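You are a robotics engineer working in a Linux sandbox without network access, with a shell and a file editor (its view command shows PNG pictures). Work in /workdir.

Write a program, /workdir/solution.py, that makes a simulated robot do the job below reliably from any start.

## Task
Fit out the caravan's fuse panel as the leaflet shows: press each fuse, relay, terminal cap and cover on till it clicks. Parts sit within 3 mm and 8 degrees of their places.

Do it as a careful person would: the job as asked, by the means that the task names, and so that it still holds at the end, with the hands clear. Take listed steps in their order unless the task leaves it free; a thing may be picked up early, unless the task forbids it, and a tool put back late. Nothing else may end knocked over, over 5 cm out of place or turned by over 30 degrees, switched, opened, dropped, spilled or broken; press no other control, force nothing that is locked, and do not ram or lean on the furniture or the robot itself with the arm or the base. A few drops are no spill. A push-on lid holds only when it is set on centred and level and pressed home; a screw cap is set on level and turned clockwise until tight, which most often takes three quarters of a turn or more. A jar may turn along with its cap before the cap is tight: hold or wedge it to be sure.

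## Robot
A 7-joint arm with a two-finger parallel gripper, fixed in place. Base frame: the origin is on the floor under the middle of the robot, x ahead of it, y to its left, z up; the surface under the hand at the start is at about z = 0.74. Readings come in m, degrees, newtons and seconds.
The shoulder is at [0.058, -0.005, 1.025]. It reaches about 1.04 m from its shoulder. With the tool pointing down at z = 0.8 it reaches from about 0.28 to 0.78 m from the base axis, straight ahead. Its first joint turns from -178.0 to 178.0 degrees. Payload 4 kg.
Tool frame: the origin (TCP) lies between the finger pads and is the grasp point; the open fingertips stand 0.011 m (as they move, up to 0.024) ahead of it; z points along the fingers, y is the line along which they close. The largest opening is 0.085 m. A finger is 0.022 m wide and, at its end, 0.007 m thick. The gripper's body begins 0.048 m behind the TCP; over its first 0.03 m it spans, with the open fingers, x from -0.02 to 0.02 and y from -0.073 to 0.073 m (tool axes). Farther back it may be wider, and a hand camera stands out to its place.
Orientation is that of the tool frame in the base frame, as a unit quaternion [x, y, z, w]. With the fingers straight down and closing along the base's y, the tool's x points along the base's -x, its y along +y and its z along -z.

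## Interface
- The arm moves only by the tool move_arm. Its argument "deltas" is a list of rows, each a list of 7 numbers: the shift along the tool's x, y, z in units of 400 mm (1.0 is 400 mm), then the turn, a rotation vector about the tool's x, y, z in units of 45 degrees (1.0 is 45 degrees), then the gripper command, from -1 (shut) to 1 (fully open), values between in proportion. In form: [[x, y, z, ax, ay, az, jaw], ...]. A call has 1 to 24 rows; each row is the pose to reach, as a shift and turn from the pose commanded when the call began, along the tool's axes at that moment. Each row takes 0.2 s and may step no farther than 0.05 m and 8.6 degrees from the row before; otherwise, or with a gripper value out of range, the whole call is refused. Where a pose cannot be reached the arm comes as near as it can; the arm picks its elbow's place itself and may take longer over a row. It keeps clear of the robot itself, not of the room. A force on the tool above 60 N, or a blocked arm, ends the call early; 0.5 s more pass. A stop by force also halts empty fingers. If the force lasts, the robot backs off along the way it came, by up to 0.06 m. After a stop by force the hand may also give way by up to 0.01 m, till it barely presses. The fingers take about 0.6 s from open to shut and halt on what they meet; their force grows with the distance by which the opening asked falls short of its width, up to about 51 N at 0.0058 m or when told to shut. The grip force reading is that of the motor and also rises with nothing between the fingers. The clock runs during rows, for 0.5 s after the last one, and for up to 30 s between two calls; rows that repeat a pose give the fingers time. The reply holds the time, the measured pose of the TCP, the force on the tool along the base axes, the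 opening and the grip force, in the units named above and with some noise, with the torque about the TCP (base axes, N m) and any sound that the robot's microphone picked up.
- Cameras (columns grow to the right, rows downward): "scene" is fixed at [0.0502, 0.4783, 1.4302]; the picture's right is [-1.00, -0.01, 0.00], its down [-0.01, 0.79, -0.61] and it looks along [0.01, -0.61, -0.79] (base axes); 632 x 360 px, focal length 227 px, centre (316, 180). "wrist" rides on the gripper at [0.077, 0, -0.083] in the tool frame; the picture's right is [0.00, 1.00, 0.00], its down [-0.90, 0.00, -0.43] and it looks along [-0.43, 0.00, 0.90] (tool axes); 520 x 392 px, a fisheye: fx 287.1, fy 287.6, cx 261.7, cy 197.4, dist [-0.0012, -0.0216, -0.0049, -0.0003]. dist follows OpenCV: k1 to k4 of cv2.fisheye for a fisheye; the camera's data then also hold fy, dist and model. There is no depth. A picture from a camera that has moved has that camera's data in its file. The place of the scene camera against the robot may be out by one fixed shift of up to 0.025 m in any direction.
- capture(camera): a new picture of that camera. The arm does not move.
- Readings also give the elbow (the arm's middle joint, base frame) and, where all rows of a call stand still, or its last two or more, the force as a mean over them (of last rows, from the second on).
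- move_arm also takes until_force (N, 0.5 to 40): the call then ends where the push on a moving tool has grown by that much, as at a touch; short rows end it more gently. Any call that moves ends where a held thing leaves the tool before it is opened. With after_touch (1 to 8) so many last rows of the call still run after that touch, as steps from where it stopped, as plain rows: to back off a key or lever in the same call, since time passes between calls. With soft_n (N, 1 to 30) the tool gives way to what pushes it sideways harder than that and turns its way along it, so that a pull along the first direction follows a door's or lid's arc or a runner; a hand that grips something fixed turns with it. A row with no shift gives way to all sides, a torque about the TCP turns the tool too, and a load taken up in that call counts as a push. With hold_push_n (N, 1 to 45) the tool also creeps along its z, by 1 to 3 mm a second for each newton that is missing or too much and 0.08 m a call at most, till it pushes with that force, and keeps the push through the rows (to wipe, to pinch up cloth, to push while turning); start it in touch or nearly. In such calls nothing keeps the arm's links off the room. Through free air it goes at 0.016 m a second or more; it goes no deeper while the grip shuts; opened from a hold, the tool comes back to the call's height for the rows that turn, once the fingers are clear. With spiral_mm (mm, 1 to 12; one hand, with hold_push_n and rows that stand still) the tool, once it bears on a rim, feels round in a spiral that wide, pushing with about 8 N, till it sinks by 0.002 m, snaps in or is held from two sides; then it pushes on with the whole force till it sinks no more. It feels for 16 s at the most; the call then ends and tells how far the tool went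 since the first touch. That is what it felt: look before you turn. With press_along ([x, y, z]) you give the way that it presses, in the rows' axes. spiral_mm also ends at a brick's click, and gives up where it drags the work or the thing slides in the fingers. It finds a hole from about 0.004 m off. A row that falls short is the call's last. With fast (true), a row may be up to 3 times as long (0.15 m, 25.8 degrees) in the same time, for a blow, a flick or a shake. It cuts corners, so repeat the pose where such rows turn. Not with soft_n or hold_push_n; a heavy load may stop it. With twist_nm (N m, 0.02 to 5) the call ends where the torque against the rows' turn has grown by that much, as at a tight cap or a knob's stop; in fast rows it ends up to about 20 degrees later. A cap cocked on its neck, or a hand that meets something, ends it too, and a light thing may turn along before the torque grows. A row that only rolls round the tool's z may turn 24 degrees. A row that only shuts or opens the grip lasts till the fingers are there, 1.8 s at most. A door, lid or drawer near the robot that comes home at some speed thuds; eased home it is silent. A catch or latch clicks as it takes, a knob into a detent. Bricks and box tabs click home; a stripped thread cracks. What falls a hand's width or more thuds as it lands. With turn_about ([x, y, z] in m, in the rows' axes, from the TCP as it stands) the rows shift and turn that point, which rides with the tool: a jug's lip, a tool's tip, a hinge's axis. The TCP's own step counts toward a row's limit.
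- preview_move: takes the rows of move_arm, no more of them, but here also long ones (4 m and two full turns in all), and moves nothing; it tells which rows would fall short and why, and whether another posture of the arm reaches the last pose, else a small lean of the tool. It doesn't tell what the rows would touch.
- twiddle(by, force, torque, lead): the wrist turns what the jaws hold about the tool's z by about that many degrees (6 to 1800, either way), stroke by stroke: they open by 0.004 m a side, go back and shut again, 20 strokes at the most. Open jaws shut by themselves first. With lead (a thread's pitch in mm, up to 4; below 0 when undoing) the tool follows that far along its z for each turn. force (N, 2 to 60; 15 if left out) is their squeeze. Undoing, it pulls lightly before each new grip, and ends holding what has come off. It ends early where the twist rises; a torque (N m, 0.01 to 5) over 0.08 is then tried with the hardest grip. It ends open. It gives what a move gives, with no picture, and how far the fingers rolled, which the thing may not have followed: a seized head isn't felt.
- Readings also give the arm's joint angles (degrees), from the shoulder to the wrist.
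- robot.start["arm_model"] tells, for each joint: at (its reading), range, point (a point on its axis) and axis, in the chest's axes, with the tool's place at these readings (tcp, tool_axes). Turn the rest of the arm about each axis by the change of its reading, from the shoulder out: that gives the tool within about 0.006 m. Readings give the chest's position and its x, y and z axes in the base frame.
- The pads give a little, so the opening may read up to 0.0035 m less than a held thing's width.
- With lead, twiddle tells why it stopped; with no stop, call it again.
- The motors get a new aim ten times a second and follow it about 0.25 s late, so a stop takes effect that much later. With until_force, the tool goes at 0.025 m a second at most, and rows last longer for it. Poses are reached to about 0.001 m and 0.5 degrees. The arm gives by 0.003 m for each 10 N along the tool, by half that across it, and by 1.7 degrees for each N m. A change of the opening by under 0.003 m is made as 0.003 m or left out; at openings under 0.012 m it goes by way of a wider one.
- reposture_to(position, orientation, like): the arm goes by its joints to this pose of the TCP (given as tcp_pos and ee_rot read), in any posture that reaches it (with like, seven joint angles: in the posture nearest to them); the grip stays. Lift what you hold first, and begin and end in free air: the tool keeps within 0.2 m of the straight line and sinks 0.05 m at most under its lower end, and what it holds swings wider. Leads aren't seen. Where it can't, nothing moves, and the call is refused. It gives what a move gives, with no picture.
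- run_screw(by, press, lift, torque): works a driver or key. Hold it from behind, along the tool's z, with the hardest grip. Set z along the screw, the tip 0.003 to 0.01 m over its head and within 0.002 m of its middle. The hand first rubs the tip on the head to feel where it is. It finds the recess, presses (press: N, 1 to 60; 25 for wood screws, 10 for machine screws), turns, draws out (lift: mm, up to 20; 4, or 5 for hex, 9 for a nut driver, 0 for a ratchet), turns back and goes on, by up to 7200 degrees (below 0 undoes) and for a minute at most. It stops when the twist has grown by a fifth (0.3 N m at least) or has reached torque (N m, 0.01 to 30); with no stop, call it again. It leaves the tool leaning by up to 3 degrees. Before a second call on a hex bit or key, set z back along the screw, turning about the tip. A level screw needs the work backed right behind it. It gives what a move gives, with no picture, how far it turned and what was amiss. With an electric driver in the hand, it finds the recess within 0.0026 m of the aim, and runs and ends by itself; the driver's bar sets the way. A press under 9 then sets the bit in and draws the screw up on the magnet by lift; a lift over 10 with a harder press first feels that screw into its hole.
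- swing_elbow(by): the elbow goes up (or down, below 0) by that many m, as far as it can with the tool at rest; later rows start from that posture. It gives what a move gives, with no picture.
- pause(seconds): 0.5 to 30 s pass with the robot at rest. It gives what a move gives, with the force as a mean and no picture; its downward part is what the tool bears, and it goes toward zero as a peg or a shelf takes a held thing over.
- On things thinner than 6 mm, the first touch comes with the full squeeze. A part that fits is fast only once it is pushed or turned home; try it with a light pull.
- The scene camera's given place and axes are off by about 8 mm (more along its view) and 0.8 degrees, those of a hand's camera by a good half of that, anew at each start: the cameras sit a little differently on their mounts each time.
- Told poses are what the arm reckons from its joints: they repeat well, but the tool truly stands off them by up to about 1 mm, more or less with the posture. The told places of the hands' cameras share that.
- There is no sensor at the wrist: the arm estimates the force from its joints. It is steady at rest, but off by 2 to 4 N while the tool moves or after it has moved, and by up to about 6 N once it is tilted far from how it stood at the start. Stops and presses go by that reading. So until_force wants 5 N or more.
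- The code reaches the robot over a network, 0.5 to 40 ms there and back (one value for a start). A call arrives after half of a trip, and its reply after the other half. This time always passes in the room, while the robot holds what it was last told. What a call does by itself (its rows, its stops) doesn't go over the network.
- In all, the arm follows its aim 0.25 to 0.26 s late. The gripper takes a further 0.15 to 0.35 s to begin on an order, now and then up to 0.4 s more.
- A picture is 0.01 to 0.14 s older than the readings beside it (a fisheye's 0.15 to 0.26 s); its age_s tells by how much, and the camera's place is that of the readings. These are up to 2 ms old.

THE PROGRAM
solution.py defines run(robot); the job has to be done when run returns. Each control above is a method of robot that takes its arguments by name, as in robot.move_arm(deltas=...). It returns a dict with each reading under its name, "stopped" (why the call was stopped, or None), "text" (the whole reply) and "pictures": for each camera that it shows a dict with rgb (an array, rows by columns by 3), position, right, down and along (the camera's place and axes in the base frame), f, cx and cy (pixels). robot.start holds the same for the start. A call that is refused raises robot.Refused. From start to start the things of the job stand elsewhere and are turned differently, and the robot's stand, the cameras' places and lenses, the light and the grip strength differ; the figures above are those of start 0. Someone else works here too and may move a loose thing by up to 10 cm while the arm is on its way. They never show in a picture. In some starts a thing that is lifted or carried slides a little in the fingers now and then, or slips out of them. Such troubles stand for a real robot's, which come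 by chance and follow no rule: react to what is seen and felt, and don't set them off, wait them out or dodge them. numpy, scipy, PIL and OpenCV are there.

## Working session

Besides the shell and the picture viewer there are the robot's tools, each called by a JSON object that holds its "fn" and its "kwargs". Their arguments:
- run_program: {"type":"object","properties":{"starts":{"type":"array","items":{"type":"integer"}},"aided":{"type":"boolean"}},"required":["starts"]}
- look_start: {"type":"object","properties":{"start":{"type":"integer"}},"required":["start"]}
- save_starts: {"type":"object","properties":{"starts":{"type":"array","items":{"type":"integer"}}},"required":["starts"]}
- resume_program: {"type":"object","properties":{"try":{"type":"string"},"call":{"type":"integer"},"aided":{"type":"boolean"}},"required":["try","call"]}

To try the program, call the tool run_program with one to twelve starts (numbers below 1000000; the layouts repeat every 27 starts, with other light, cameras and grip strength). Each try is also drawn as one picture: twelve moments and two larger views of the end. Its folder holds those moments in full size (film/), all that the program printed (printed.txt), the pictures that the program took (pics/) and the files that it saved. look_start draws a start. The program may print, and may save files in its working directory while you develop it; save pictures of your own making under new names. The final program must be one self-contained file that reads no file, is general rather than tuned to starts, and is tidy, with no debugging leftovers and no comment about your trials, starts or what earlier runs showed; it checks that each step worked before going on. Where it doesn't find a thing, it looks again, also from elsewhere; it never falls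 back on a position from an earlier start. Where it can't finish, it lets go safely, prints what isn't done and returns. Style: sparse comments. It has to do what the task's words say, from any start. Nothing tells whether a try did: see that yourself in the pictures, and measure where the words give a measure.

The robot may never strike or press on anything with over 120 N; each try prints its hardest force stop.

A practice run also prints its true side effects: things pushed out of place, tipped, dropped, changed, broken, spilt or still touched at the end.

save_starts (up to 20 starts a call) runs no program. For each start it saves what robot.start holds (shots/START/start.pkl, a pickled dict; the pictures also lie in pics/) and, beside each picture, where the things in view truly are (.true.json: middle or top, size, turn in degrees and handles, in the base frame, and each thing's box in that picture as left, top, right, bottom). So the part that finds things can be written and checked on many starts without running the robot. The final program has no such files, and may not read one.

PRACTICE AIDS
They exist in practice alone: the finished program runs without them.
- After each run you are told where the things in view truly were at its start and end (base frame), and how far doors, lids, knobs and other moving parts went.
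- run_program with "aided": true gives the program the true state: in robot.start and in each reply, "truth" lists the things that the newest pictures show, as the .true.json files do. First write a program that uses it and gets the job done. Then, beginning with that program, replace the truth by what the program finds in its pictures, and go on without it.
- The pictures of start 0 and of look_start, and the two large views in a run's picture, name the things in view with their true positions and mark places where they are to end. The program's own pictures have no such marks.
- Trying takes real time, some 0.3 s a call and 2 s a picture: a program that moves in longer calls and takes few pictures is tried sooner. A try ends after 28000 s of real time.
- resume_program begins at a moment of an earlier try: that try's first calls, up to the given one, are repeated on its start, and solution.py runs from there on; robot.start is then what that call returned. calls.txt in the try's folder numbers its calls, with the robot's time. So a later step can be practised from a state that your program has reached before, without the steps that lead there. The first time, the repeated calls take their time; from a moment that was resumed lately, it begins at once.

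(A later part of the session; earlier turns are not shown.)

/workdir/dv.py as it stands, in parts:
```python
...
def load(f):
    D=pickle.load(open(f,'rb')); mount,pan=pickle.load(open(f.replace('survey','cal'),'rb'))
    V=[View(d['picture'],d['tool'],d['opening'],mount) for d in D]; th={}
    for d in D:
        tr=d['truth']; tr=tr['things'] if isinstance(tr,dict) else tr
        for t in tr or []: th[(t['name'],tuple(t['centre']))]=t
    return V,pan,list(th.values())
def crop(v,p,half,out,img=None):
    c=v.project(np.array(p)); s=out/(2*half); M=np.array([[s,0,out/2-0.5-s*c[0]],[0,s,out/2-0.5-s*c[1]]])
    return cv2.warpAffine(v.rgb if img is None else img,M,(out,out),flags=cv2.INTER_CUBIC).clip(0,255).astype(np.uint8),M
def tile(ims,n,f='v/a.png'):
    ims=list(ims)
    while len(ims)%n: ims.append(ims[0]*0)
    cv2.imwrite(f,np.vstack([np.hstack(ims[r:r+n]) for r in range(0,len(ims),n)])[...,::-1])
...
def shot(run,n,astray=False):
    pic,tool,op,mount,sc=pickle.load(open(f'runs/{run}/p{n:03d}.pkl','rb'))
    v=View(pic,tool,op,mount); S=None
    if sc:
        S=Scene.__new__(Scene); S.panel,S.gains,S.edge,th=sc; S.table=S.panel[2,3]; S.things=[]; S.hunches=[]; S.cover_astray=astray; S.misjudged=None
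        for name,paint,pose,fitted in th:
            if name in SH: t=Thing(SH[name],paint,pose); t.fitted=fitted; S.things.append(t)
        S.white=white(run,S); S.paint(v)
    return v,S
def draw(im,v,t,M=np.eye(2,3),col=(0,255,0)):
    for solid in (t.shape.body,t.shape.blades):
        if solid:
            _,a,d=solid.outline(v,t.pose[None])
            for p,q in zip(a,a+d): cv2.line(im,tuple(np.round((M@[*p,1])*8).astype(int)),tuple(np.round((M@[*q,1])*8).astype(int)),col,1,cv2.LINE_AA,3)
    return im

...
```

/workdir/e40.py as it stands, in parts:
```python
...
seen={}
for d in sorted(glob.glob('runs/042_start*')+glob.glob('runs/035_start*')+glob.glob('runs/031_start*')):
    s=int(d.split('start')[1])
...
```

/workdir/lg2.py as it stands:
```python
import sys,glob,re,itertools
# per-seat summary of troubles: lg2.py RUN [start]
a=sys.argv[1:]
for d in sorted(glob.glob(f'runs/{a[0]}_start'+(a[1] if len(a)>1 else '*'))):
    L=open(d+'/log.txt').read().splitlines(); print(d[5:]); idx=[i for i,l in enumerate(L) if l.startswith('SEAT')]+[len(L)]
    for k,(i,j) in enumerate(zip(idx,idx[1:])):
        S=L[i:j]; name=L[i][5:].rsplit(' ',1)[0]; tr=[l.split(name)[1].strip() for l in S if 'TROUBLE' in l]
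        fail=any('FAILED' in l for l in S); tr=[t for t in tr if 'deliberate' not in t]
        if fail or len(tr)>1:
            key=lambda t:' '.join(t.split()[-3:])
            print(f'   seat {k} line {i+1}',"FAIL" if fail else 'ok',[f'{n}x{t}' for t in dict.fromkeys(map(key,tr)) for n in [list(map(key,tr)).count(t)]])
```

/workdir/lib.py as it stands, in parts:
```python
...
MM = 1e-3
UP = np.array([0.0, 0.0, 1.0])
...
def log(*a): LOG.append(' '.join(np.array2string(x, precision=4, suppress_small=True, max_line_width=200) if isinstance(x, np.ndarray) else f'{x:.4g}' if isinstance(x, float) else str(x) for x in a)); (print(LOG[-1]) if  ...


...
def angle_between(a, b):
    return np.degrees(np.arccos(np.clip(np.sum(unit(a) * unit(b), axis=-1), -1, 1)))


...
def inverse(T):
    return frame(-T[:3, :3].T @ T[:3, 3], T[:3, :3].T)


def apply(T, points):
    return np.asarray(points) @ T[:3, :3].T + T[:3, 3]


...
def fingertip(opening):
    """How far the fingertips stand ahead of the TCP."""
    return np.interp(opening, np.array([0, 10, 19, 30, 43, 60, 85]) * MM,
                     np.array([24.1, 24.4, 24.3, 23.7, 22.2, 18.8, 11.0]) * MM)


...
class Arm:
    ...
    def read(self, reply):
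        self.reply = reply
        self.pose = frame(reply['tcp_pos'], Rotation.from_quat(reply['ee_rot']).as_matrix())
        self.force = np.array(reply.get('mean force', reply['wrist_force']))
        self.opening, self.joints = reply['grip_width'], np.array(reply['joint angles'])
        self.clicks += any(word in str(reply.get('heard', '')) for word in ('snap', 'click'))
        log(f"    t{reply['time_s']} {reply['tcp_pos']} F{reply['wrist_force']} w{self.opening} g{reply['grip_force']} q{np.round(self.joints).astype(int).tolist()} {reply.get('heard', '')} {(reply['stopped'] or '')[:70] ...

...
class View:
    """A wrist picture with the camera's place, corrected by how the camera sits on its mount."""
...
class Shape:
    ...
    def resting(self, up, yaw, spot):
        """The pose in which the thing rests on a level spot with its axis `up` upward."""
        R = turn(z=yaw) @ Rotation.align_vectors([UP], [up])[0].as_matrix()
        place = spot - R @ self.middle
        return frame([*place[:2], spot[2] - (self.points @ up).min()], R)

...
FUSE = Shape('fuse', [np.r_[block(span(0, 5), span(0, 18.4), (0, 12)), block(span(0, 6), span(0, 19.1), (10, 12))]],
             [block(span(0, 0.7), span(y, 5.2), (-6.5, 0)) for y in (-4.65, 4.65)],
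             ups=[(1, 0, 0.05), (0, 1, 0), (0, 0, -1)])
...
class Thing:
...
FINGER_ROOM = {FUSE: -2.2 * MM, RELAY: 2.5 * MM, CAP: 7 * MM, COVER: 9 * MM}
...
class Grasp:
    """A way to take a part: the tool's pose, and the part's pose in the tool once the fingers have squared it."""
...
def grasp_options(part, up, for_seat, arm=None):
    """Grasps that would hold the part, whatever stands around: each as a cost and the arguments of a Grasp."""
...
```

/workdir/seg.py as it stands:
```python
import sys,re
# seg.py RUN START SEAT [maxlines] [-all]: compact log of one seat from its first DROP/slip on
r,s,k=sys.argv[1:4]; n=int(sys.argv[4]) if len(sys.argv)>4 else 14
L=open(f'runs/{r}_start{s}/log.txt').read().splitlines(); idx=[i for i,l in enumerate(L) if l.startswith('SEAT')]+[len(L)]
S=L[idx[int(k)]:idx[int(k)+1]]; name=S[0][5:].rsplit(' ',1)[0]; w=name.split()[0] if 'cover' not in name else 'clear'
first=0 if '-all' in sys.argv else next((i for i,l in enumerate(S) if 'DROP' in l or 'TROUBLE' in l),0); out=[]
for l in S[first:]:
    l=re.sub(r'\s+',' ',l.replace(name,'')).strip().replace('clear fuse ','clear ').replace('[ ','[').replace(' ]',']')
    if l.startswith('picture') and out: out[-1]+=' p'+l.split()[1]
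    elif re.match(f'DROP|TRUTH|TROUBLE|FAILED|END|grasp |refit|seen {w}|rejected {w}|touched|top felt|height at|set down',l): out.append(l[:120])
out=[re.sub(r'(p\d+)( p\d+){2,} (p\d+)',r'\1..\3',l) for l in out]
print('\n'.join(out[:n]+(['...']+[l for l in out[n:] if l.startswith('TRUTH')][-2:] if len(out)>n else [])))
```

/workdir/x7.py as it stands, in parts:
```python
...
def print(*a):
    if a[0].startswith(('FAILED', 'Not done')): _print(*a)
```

```bash
cd /workdir && cp final_043.py solution.py && python3 lg2.py 044
```

```text
044_start130
   seat 8 line 851 ok ['3xon it squarely']
044_start132
   seat 2 line 535 ok ['1xon it squarely', '1xdid not click']
044_start133
```

```bash
cd /workdir && python3 seg.py 044 130 8 22 -all; echo; python3 seg.py 044 132 2 30 -all; echo; python3 seg.py 044 133 2 10 -all; echo; python3 seg.py 044 133 11 30 -all; python3 - <<'E'
import re
L=open('runs/044_start133/log.txt').read().splitlines()
for i,l in enumerate(L):
    m=re.search(r'F\[([^\]]*)\]',l)
    if 'stopped in' in l and 'as much as' not in l:
        print('\n'.join(re.sub(r' +',' ',x)[:170] for x in L[i-6:i+4]))
E
```

```text
seen yellow fuse at [0.6732 -0.5337 0.7426] yaw -126.2 up [1. 0. 0.05] q 0.94 n 1558 p58
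refit yellow fuse at [0.6737 -0.5335 0.7426] yaw -126.0 up [1. 0. 0.05] q 0.98 n 556 moved [0.5055 0.197 0.]
grasp lump to stage cost 3.5 axis 1 lean 24 roll -29 [0.6741 -0.5319 0.7664] 0.03529 True
height at grasp -0.66
TROUBLE the fingers did not close on it squarely p59 p60
seen yellow fuse at [0.6714 -0.536 0.7426] yaw -150.2 up [1. 0. 0.05] q 0.90 n 1554 p61
refit yellow fuse at [0.6716 -0.5355 0.7426] yaw -149.5 up [1. 0. 0.05] q 0.98 n 561 moved [0.1401 0.4989 0.]
grasp lump to stage cost 3.6 axis 1 lean 24 roll -9 [0.6721 -0.5344 0.7664] 0.03529 True
height at grasp -0.96
TROUBLE the fingers did not close on it squarely p62 p63
seen yellow fuse at [0.6685 -0.5387 0.7426] yaw -140.5 up [1. 0. 0.05] q 0.91 n 1558 p64
refit yellow fuse at [0.6685 -0.5385 0.7426] yaw -140.1 up [1. 0. 0.05] q 0.98 n 570 moved [0.0088 0.2615 0.]
grasp lump to stage cost 3.7 axis 1 lean 24 roll 11 [0.6687 -0.5374 0.7664] 0.03529 True
height at grasp -0.86
TROUBLE the fingers did not close on it squarely p65 p66
seen yellow fuse at [0.6681 -0.5423 0.7426] yaw -127.1 up [1. 0. 0.05] q 0.94 n 1553 p67
refit yellow fuse at [0.6677 -0.5425 0.7426] yaw -126.6 up [1. 0. 0.05] q 0.98 n 572 moved [-0.3846 -0.237 0.]
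grasp lump to stage cost 4.0 axis 1 lean 36 roll -49 [0.6684 -0.5366 0.7658] 0.03529 True
height at grasp -0.7473
set down at height 0.3527 p68 p69
seen yellow fuse at [0.3996 -0.1088 0.7426] yaw -142.2 up [1. 0. 0.05] q 0.91 n 1566 p70
refit yellow fuse at [0.4004 -0.1082 0.7426] yaw -142.5 up [1. 0. 0.05] q 0.93 n 638 moved [0.7422 0.6226 0.]
...

seen blue fuse at [0.6896 0.3142 0.7426] yaw 150.7 up [1. 0. 0.05] q 0.93 n 1577 p28
refit blue fuse at [0.6891 0.3151 0.7426] yaw 150.4 up [1. 0. 0.05] q 0.92 n 656 moved [-0.5 0.8507 0.]
grasp fuse to stage cost 1.6 axis 1 lean 0 roll -56 [0.6917 0.3136 0.7643] 0.0291 True
height at grasp -0.7945
TROUBLE the fingers did not close on it squarely p29 p30
seen blue fuse at [0.5993 0.3397 0.7426] yaw 149.6 up [1. 0. 0.05] q 0.91 n 547 p31 p32
seen blue fuse at [0.6001 0.3395 0.7426] yaw 150.2 up [1. 0. 0.05] q 0.93 n 1594 p33
refit blue fuse at [0.5997 0.3401 0.7426] yaw 149.2 up [1. 0. 0.05] q 0.92 n 652 moved [-0.4759 0.5903 0.]
grasp fuse to stage cost 1.4 axis 1 lean 0 roll -63 [0.6023 0.3386 0.7643] 0.0291 True
height at grasp -0.7945
set down at height -0.2945 p34
refit blue fuse at [0.3485 0.1713 0.7426] yaw -57.1 up [1. 0. 0.05] q 0.90 n 601 moved [1.4038 -1.5361 0.]
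grasp fuse direct cost 6.5 axis 1 lean 65 roll -91 [0.3371 0.189 0.7602] 0.0291 True
height at grasp -0.3367 p35
touched -2.631 over the mouth [0.2 0.3 3.9]
top felt -2.7
END height -2.7 clicks 0
TROUBLE it did not click p36 p37
seen blue fuse at [0.5803 0.198 0.7819] yaw 111.1 up [1. -0.07 0.06] q 0.97 n 2758 p38
refit blue fuse at [0.5804 0.1971 0.7819] yaw 110.4 up [1. -0.07 0.06] q 0.97 n 659 moved [-0.0281 -0.9581 0.]
grasp fuse to stage cost 1.9 axis 1 lean 0 roll -90 [0.5814 0.1943 0.8029] 0.0291 True
height at grasp -2.977
set down at height 0.3559 p39 p40
seen blue fuse at [0.3487 0.1703 0.7426] yaw -58.4 up [1. 0. 0.05] q 0.94 n 1599 p41
refit blue fuse at [0.3492 0.1694 0.7426] yaw -58.5 up [1. 0. 0.05] q 0.88 n 610 moved [0.4279 -0.8876 0.]
grasp fuse direct cost 6.5 axis 1 lean 65 roll -92 [0.3382 0.1874 0.7602] 0.0291 True
height at grasp -0.4367 p42
touched -2.446 over the mouth [-0.4 0.2 4.1]
top felt 3.9
END height -0.6 clicks 1

seen blue fuse at [0.6525 0.0773 0.7426] yaw 159.7 up [1. 0. 0.05] q 0.94 n 1622 p28
refit blue fuse at [0.6519 0.0776 0.7426] yaw 159.4 up [1. 0. 0.05] q 0.88 n 657 moved [-0.6755 0.2846 0.]
grasp fuse to stage cost 1.6 axis 1 lean 0 roll -28 [0.6547 0.0766 0.7643] 0.0291 True
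height at grasp -1.295
set down at height -0.5945 p29
refit blue fuse at [0.4298 0.1783 0.7426] yaw -66.1 up [1. 0. 0.05] q 0.90 n 608 moved [1.6007 -1.6004 0.]
grasp fuse direct cost 6.5 axis 1 lean 65 roll -95 [0.4213 0.1975 0.7602] 0.0291 True
height at grasp -0.1367 p30
touched -3.043 over the mouth [-0.5 0.2 3.5]
top felt 5.3
...

seen purple relay at [0.6687 -0.365 0.748] yaw -18.3 up [1. 0. 0.] q 0.98 n 4686 p92
refit purple relay at [0.668 -0.3645 0.748] yaw -18.5 up [1. 0. 0.] q 0.88 n 1885 moved [-0.7327 0.4781 0.]
grasp relay to stage cost 0.6 axis 1 lean 0 roll 13 [0.6623 -0.3626 0.7671] 0.033 False
height at grasp -0.6818
set down at height -0.2818 p93
refit purple relay at [0.3959 -0.0073 0.748] yaw -90.8 up [1. 0. 0.] q 0.96 n 1794 moved [0.9824 -0.8826 0.]
grasp relay direct cost 2.4 axis 1 lean 65 roll -94 [0.3963 0.0185 0.7601] 0.033 True
height at grasp -0.0468 p94
touched -2.328 over the mouth [-0.1 -0.3 7.7]
top felt 8.5
END height 8.1 clicks 0
TROUBLE it did not click p95 p96
seen purple relay at [5.509e-01 1.000e-04 7.965e-01] yaw -180.0 up [0. 0. 1.] q 0.84 n 8031 p97
refit purple relay at [0.5509 0.0008 0.7965] yaw -180.0 up [0. 0. 1.] q 0.95 n 1052 moved [-0.0696 0.7264 0.]
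grasp relay to stage cost 3.6 axis 1 lean 65 roll -92 [0.551 0.0166 0.8081] 0.028 False
height at grasp 0.2532
set down at height -0.1743 p98 p99
seen purple relay at [0.3957 -0.0084 0.748] yaw -90.8 up [1. 0. 0.] q 0.96 n 4802 p100
refit purple relay at [0.3957 -0.0094 0.748] yaw -90.5 up [1. 0. 0.] q 0.94 n 1800 moved [-0.0161 -0.9696 0.]
grasp relay direct cost 2.4 axis 1 lean 65 roll -93 [0.3959 0.0165 0.7601] 0.033 True
height at grasp -0.1468 p101
touched -4.363 over the mouth [-0. 0.5 5.6]
END height 0 clicks 1
 t171.3 [0.5798, 0.1313, 0.8155] F[-2.0, 0.9, 21.0] w0.0 g33.8 q[30, 47, 29, 86, -26, 55, -84] 
 press [ 0.6 -1. 3.9] [-2. 0.9 21. ]
 t172.0 [0.5793, 0.1312, 0.8151] F[-1.8, 1.1, 22.8] w0.0 g34.2 q[30, 47, 29, 86, -26, 54, -84] 
 press [ 0.7 -1.5 3.5] [-1.8 1.1 22.8]
 t172.8 [0.5792, 0.1314, 0.8146] F[-3.5, 1.0, 27.1] w0.0 g33.8 q[30, 47, 29, 86, -26, 54, -84] 
 press [ 0.5 -1.6 3. ] [-3.5 1. 27.1]
 t173.7 [0.58, 0.131, 0.8115] F[0.8, 0.7, 1.5] w0.0 g33.6 q[30, 47, 29, 86, -26, 54, -84] snap stopped in row 1: the force on the tool passed its limit at 60 N (the 
 ended early: joints allow a turn about the tool's z of: [110.0, -320.0] 
 press [ 0.9 -0.8 -0.1] [0.8 0.7 1.5]
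 t174.4 [0.581, 0.1322, 0.8112] F[1.1, -0.5, 2.7] w0.0 g33.7 q[31, 47, 29, 86, -26, 54, -84] 
 t327.3 [0.674, 0.0337, 0.7974] F[0.7, 0.3, 0.0] w0.0296 g0.0 q[-3, 49, -8, 82, 5, 37, 8] 
 t330.1 [0.6733, 0.0338, 0.7648] F[0.9, -0.2, 2.1] w0.0296 g0.1 q[-2, 52, -7, 84, 6, 33, 8] stopped in row 9: the force on the tool changed by as much as was aske
 ended early: 9] joints allow a turn about the tool's z of: [230.0, -210.0] 
 height at grasp -1.251
 t331.4 [0.6733, 0.0338, 0.7654] F[1.8, -0.3, 2.2] w0.0191 g44.1 q[-2, 52, -7, 84, 6, 34, 8] 
 t332.4 [0.6733, 0.0335, 0.798] F[2.4, 0.4, 0.8] w0.0191 g43.8 q[-3, 48, -8, 83, 5, 37, 8] 
 t334.2 [0.6758, 0.2243, 0.7989] F[1.5, 0.3, 0.2] w0.0 g35.3 q[26, 55, 8, 67, -1, 51, -37] stopped in row 7: the held thing left the tool; the commanded pose is 
 ended early: joints allow a turn about the tool's z of: [170.0, -240.0] 
 missed by [ 43.4 -244. 8.8] [ 9.8 -2.4 -50. ]
 TROUBLE red fuse in place 4 of the back row the part slipped out of the fingers
```

```bash
cd /workdir && cat > e41.py <<'E'
from dv import *
import re
# held fuses just before insertion: failed ones first, then good ones
cases=[]
for d in sorted(glob.glob('runs/044_start*')+glob.glob('runs/042_start*')+glob.glob('runs/035_start*')):
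    L=open(d+'/log.txt').read().splitlines(); seat=''; cur=None
    for i,l in enumerate(L):
        if l.startswith('SEAT'): seat=l
        if 'fuse in place' not in seat: continue
        if l.strip().startswith('held'): cur=[d[5:],int(L[i-1].split()[1]),np.array(eval(l.split('held')[1]))]
        elif cur and 'touched' in l: cur.append(float(l.split()[1]))
        elif cur and 'END' in l: cases.append((*cur,l.endswith('1'))); cur=None
bad=[c for c in cases if not c[-1]]; runs={c[0] for c in bad}
good=[next(c for c in cases if c[-1] and c[0]==r) for r in sorted(runs)]
ims=[]
for run,n,held,t,ok in bad+good[:15-len(bad)]:
    pic,tool,op,mount,sc=pickle.load(open(f'runs/{run}/p{n:03d}.pkl','rb')); v=View(pic,tool,op,mount)
    th=Thing(FUSE,'red',tool@held); im,M=crop(v,th.middle,42,300); draw(im,v,th,M)
    cv2.putText(im,f'{run[:3]}/{run[9:]} p{n} {t:.1f} {"ok" if ok else "BAD"}',(4,16),0,0.5,(255,255,0),1); ims.append(im)
tile(ims,5)
E
python3 e41.py
```

```text
(no output)
```

View /workdir/v/a.png

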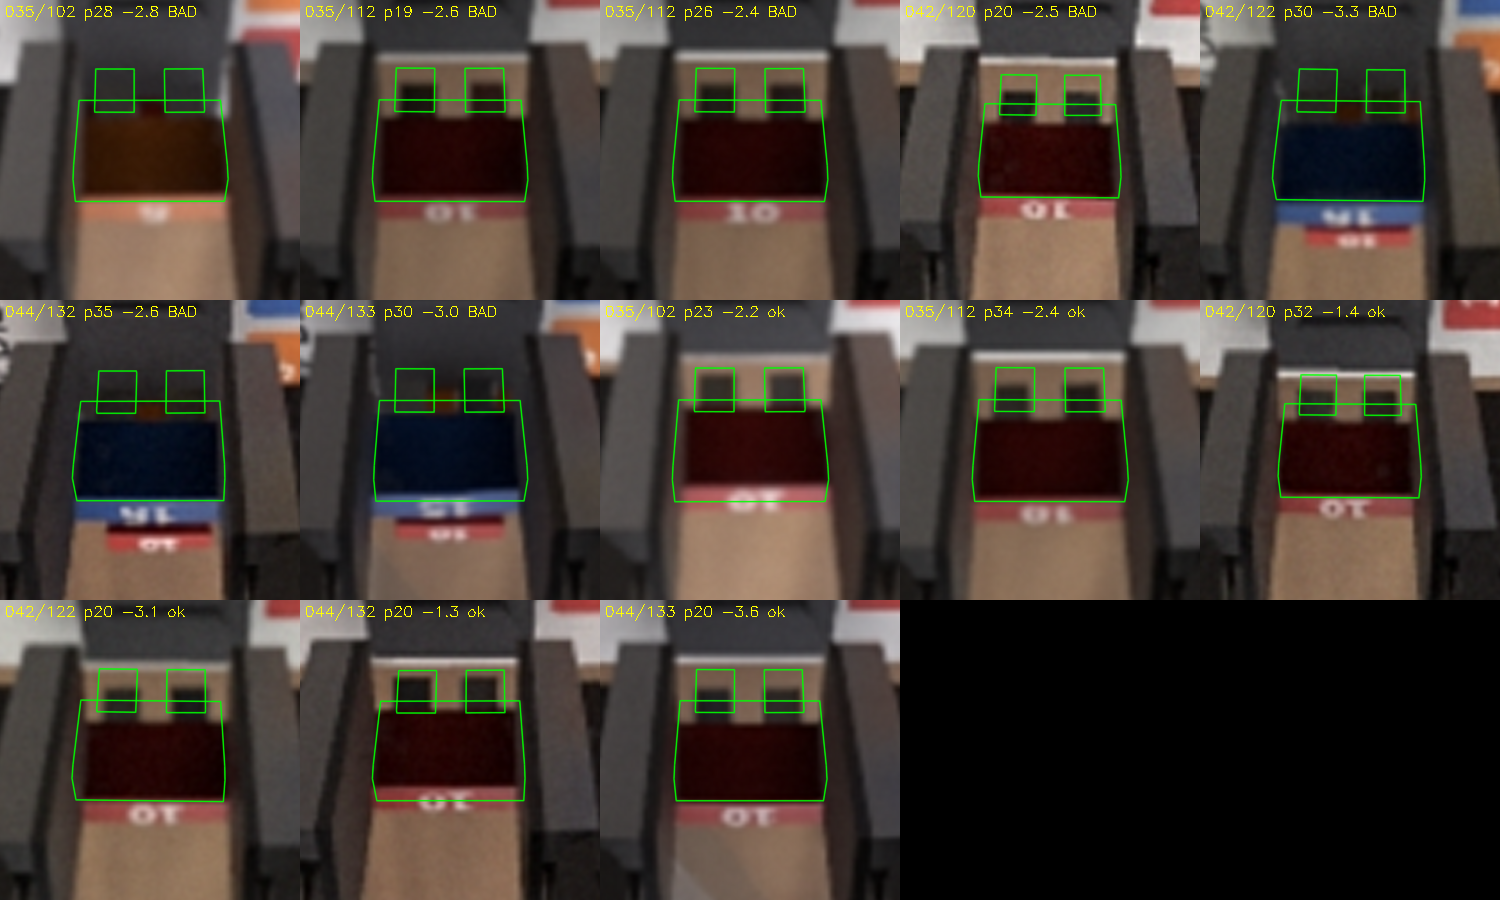

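```bash
cd /workdir && cat > e42.py <<'E'
import glob,re,sys,collections,numpy as np
rows=[]; picks=collections.Counter()
for d in sorted(sum((glob.glob(f'runs/{r}_start*') for r in sys.argv[1:]),[])):
    L=open(d+'/log.txt').read().splitlines(); seat=''; cur=None; direct=False
    for l in L:
        if l.startswith('SEAT'): seat=l
        if 'fuse in place' not in seat: continue
        if l.startswith('  grasp'): direct='direct' in l; picks['direct' if direct else 'stage']+=1
        if 'TROUBLE' in l: picks[('direct ' if direct else 'stage ')+' '.join(l.split()[-3:])]+=1
        if 'touched' in l: cur=dict(d=d[5:],t=float(l.split()[1]),press=[],top=None)
        elif cur is None: continue
        elif 'press [' in l and cur['top'] is None:
            m=re.findall(r'\[([^\]]*)\]',l); cur['press'].append((float(m[0].split()[2]),float(m[1].split()[2])))
        elif 'top felt' in l: cur['top']=float(l.split()[-1])
        elif 'END' in l: cur['ok']=l.endswith('1'); rows.append(cur); cur=None
P=lambda a:np.percentile(a,[1,10,50,90,99]).round(1)
ok=[r for r in rows if r['ok'] and r['top'] is not None]
print(len(rows),'inserts, missed',sum(not r['ok'] for r in rows),'clicked in the grip',sum(r['ok'] and r['top'] is None for r in rows))
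print('tool at release',P([r['press'][-1][0] for r in ok]),'force',P([r['press'][-1][1] for r in ok]))
print('fuse at release',P([r['top'] for r in ok]),'offset',P([r['top']-r['press'][-1][0] for r in ok]),'touch',P([r['t'] for r in rows]))
print(dict(picks))
E
python3 e42.py 035 042 044; python3 - <<'E'
import lib
from lib import *
for room in (-2.2,-1.2):
    lib.FINGER_ROOM[FUSE]=room*MM
    t=Thing(FUSE,'red',FUSE.resting(FUSE.ups[0],0,np.array([.45,0,.74])))
    o=grasp_options(t,UP,True); print(room,len(o),'options')
    for c,a in o[:40:8]:
        g=Grasp(*a); tip=fingertip(g.width); ends=apply(inverse(g.held),[[x,0,tip] for x in (-.011,.011)])
        print('  cost %.1f lean %.0f'%(c,angle_between(g.tool[:3,2],-UP)),'pad corners along the fuse (mm)',(ends[:,2]/MM).round(1))
E
```

```text
277 inserts, missed 7 clicked in the grip 10
tool at release [1.1 1.8 2.5 2.9 3. ] force [ 6.8  9.1 13.4 21.5 31.3]
fuse at release [1.8 2.8 3.8 4.7 5.4] offset [-0.1  0.6  1.3  2.2  3. ] touch [-3.6 -3.1 -2.2 -1.   0.1]
{'stage': 317, 'stage of the fingers': 18, 'direct': 282, 'direct did not click': 7, 'stage on it squarely': 12, 'direct of the fingers': 5, 'stage down on something': 1, 'stage it was expected': 1}
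-2.2 6 options
  cost 6.3 lean 65 pad corners along the fuse (mm) [ 6.3 -2. ]
-1.2 4 options
  cost 6.6 lean 65 pad corners along the fuse (mm) [ 8.3 -0. ]
```

```bash
cd /workdir && md5sum solution.py final_043.py && wc -l solution.py && grep -n "FINGER_ROOM\|down_to" solution.py | head -30
```

```text
f866a87575d0f2e0a55c405b4b528cb2  solution.py
f866a87575d0f2e0a55c405b4b528cb2  final_043.py
1871 solution.py
1116:FINGER_ROOM = {FUSE: -2.2 * MM, RELAY: 2.5 * MM, CAP: 7 * MM, COVER: 9 * MM}
1217:    floor, fall = ((FINGER_ROOM[shape], 0) if for_seat
1732:    def press(self, home, down_to):
1740:            if (self.arm.clicks > clicks or off[2] < down_to or np.linalg.norm(off[:2]) > 3 * MM
```

```bash
cd /workdir && ls src && wc -l src/*
```

```text
00_geometry.py
10_arm.py
20_camera.py
25_paint.py
30_panel.py
40_shapes.py
50_scene.py
60_planning.py
70_job.py
xbase.py
xkin.py
   138 src/00_geometry.py
   182 src/10_arm.py
    98 src/20_camera.py
    35 src/25_paint.py
   146 src/30_panel.py
   151 src/40_shapes.py
   358 src/50_scene.py
   320 src/60_planning.py
   454 src/70_job.py
    33 src/xbase.py
    50 src/xkin.py
  1965 total
```

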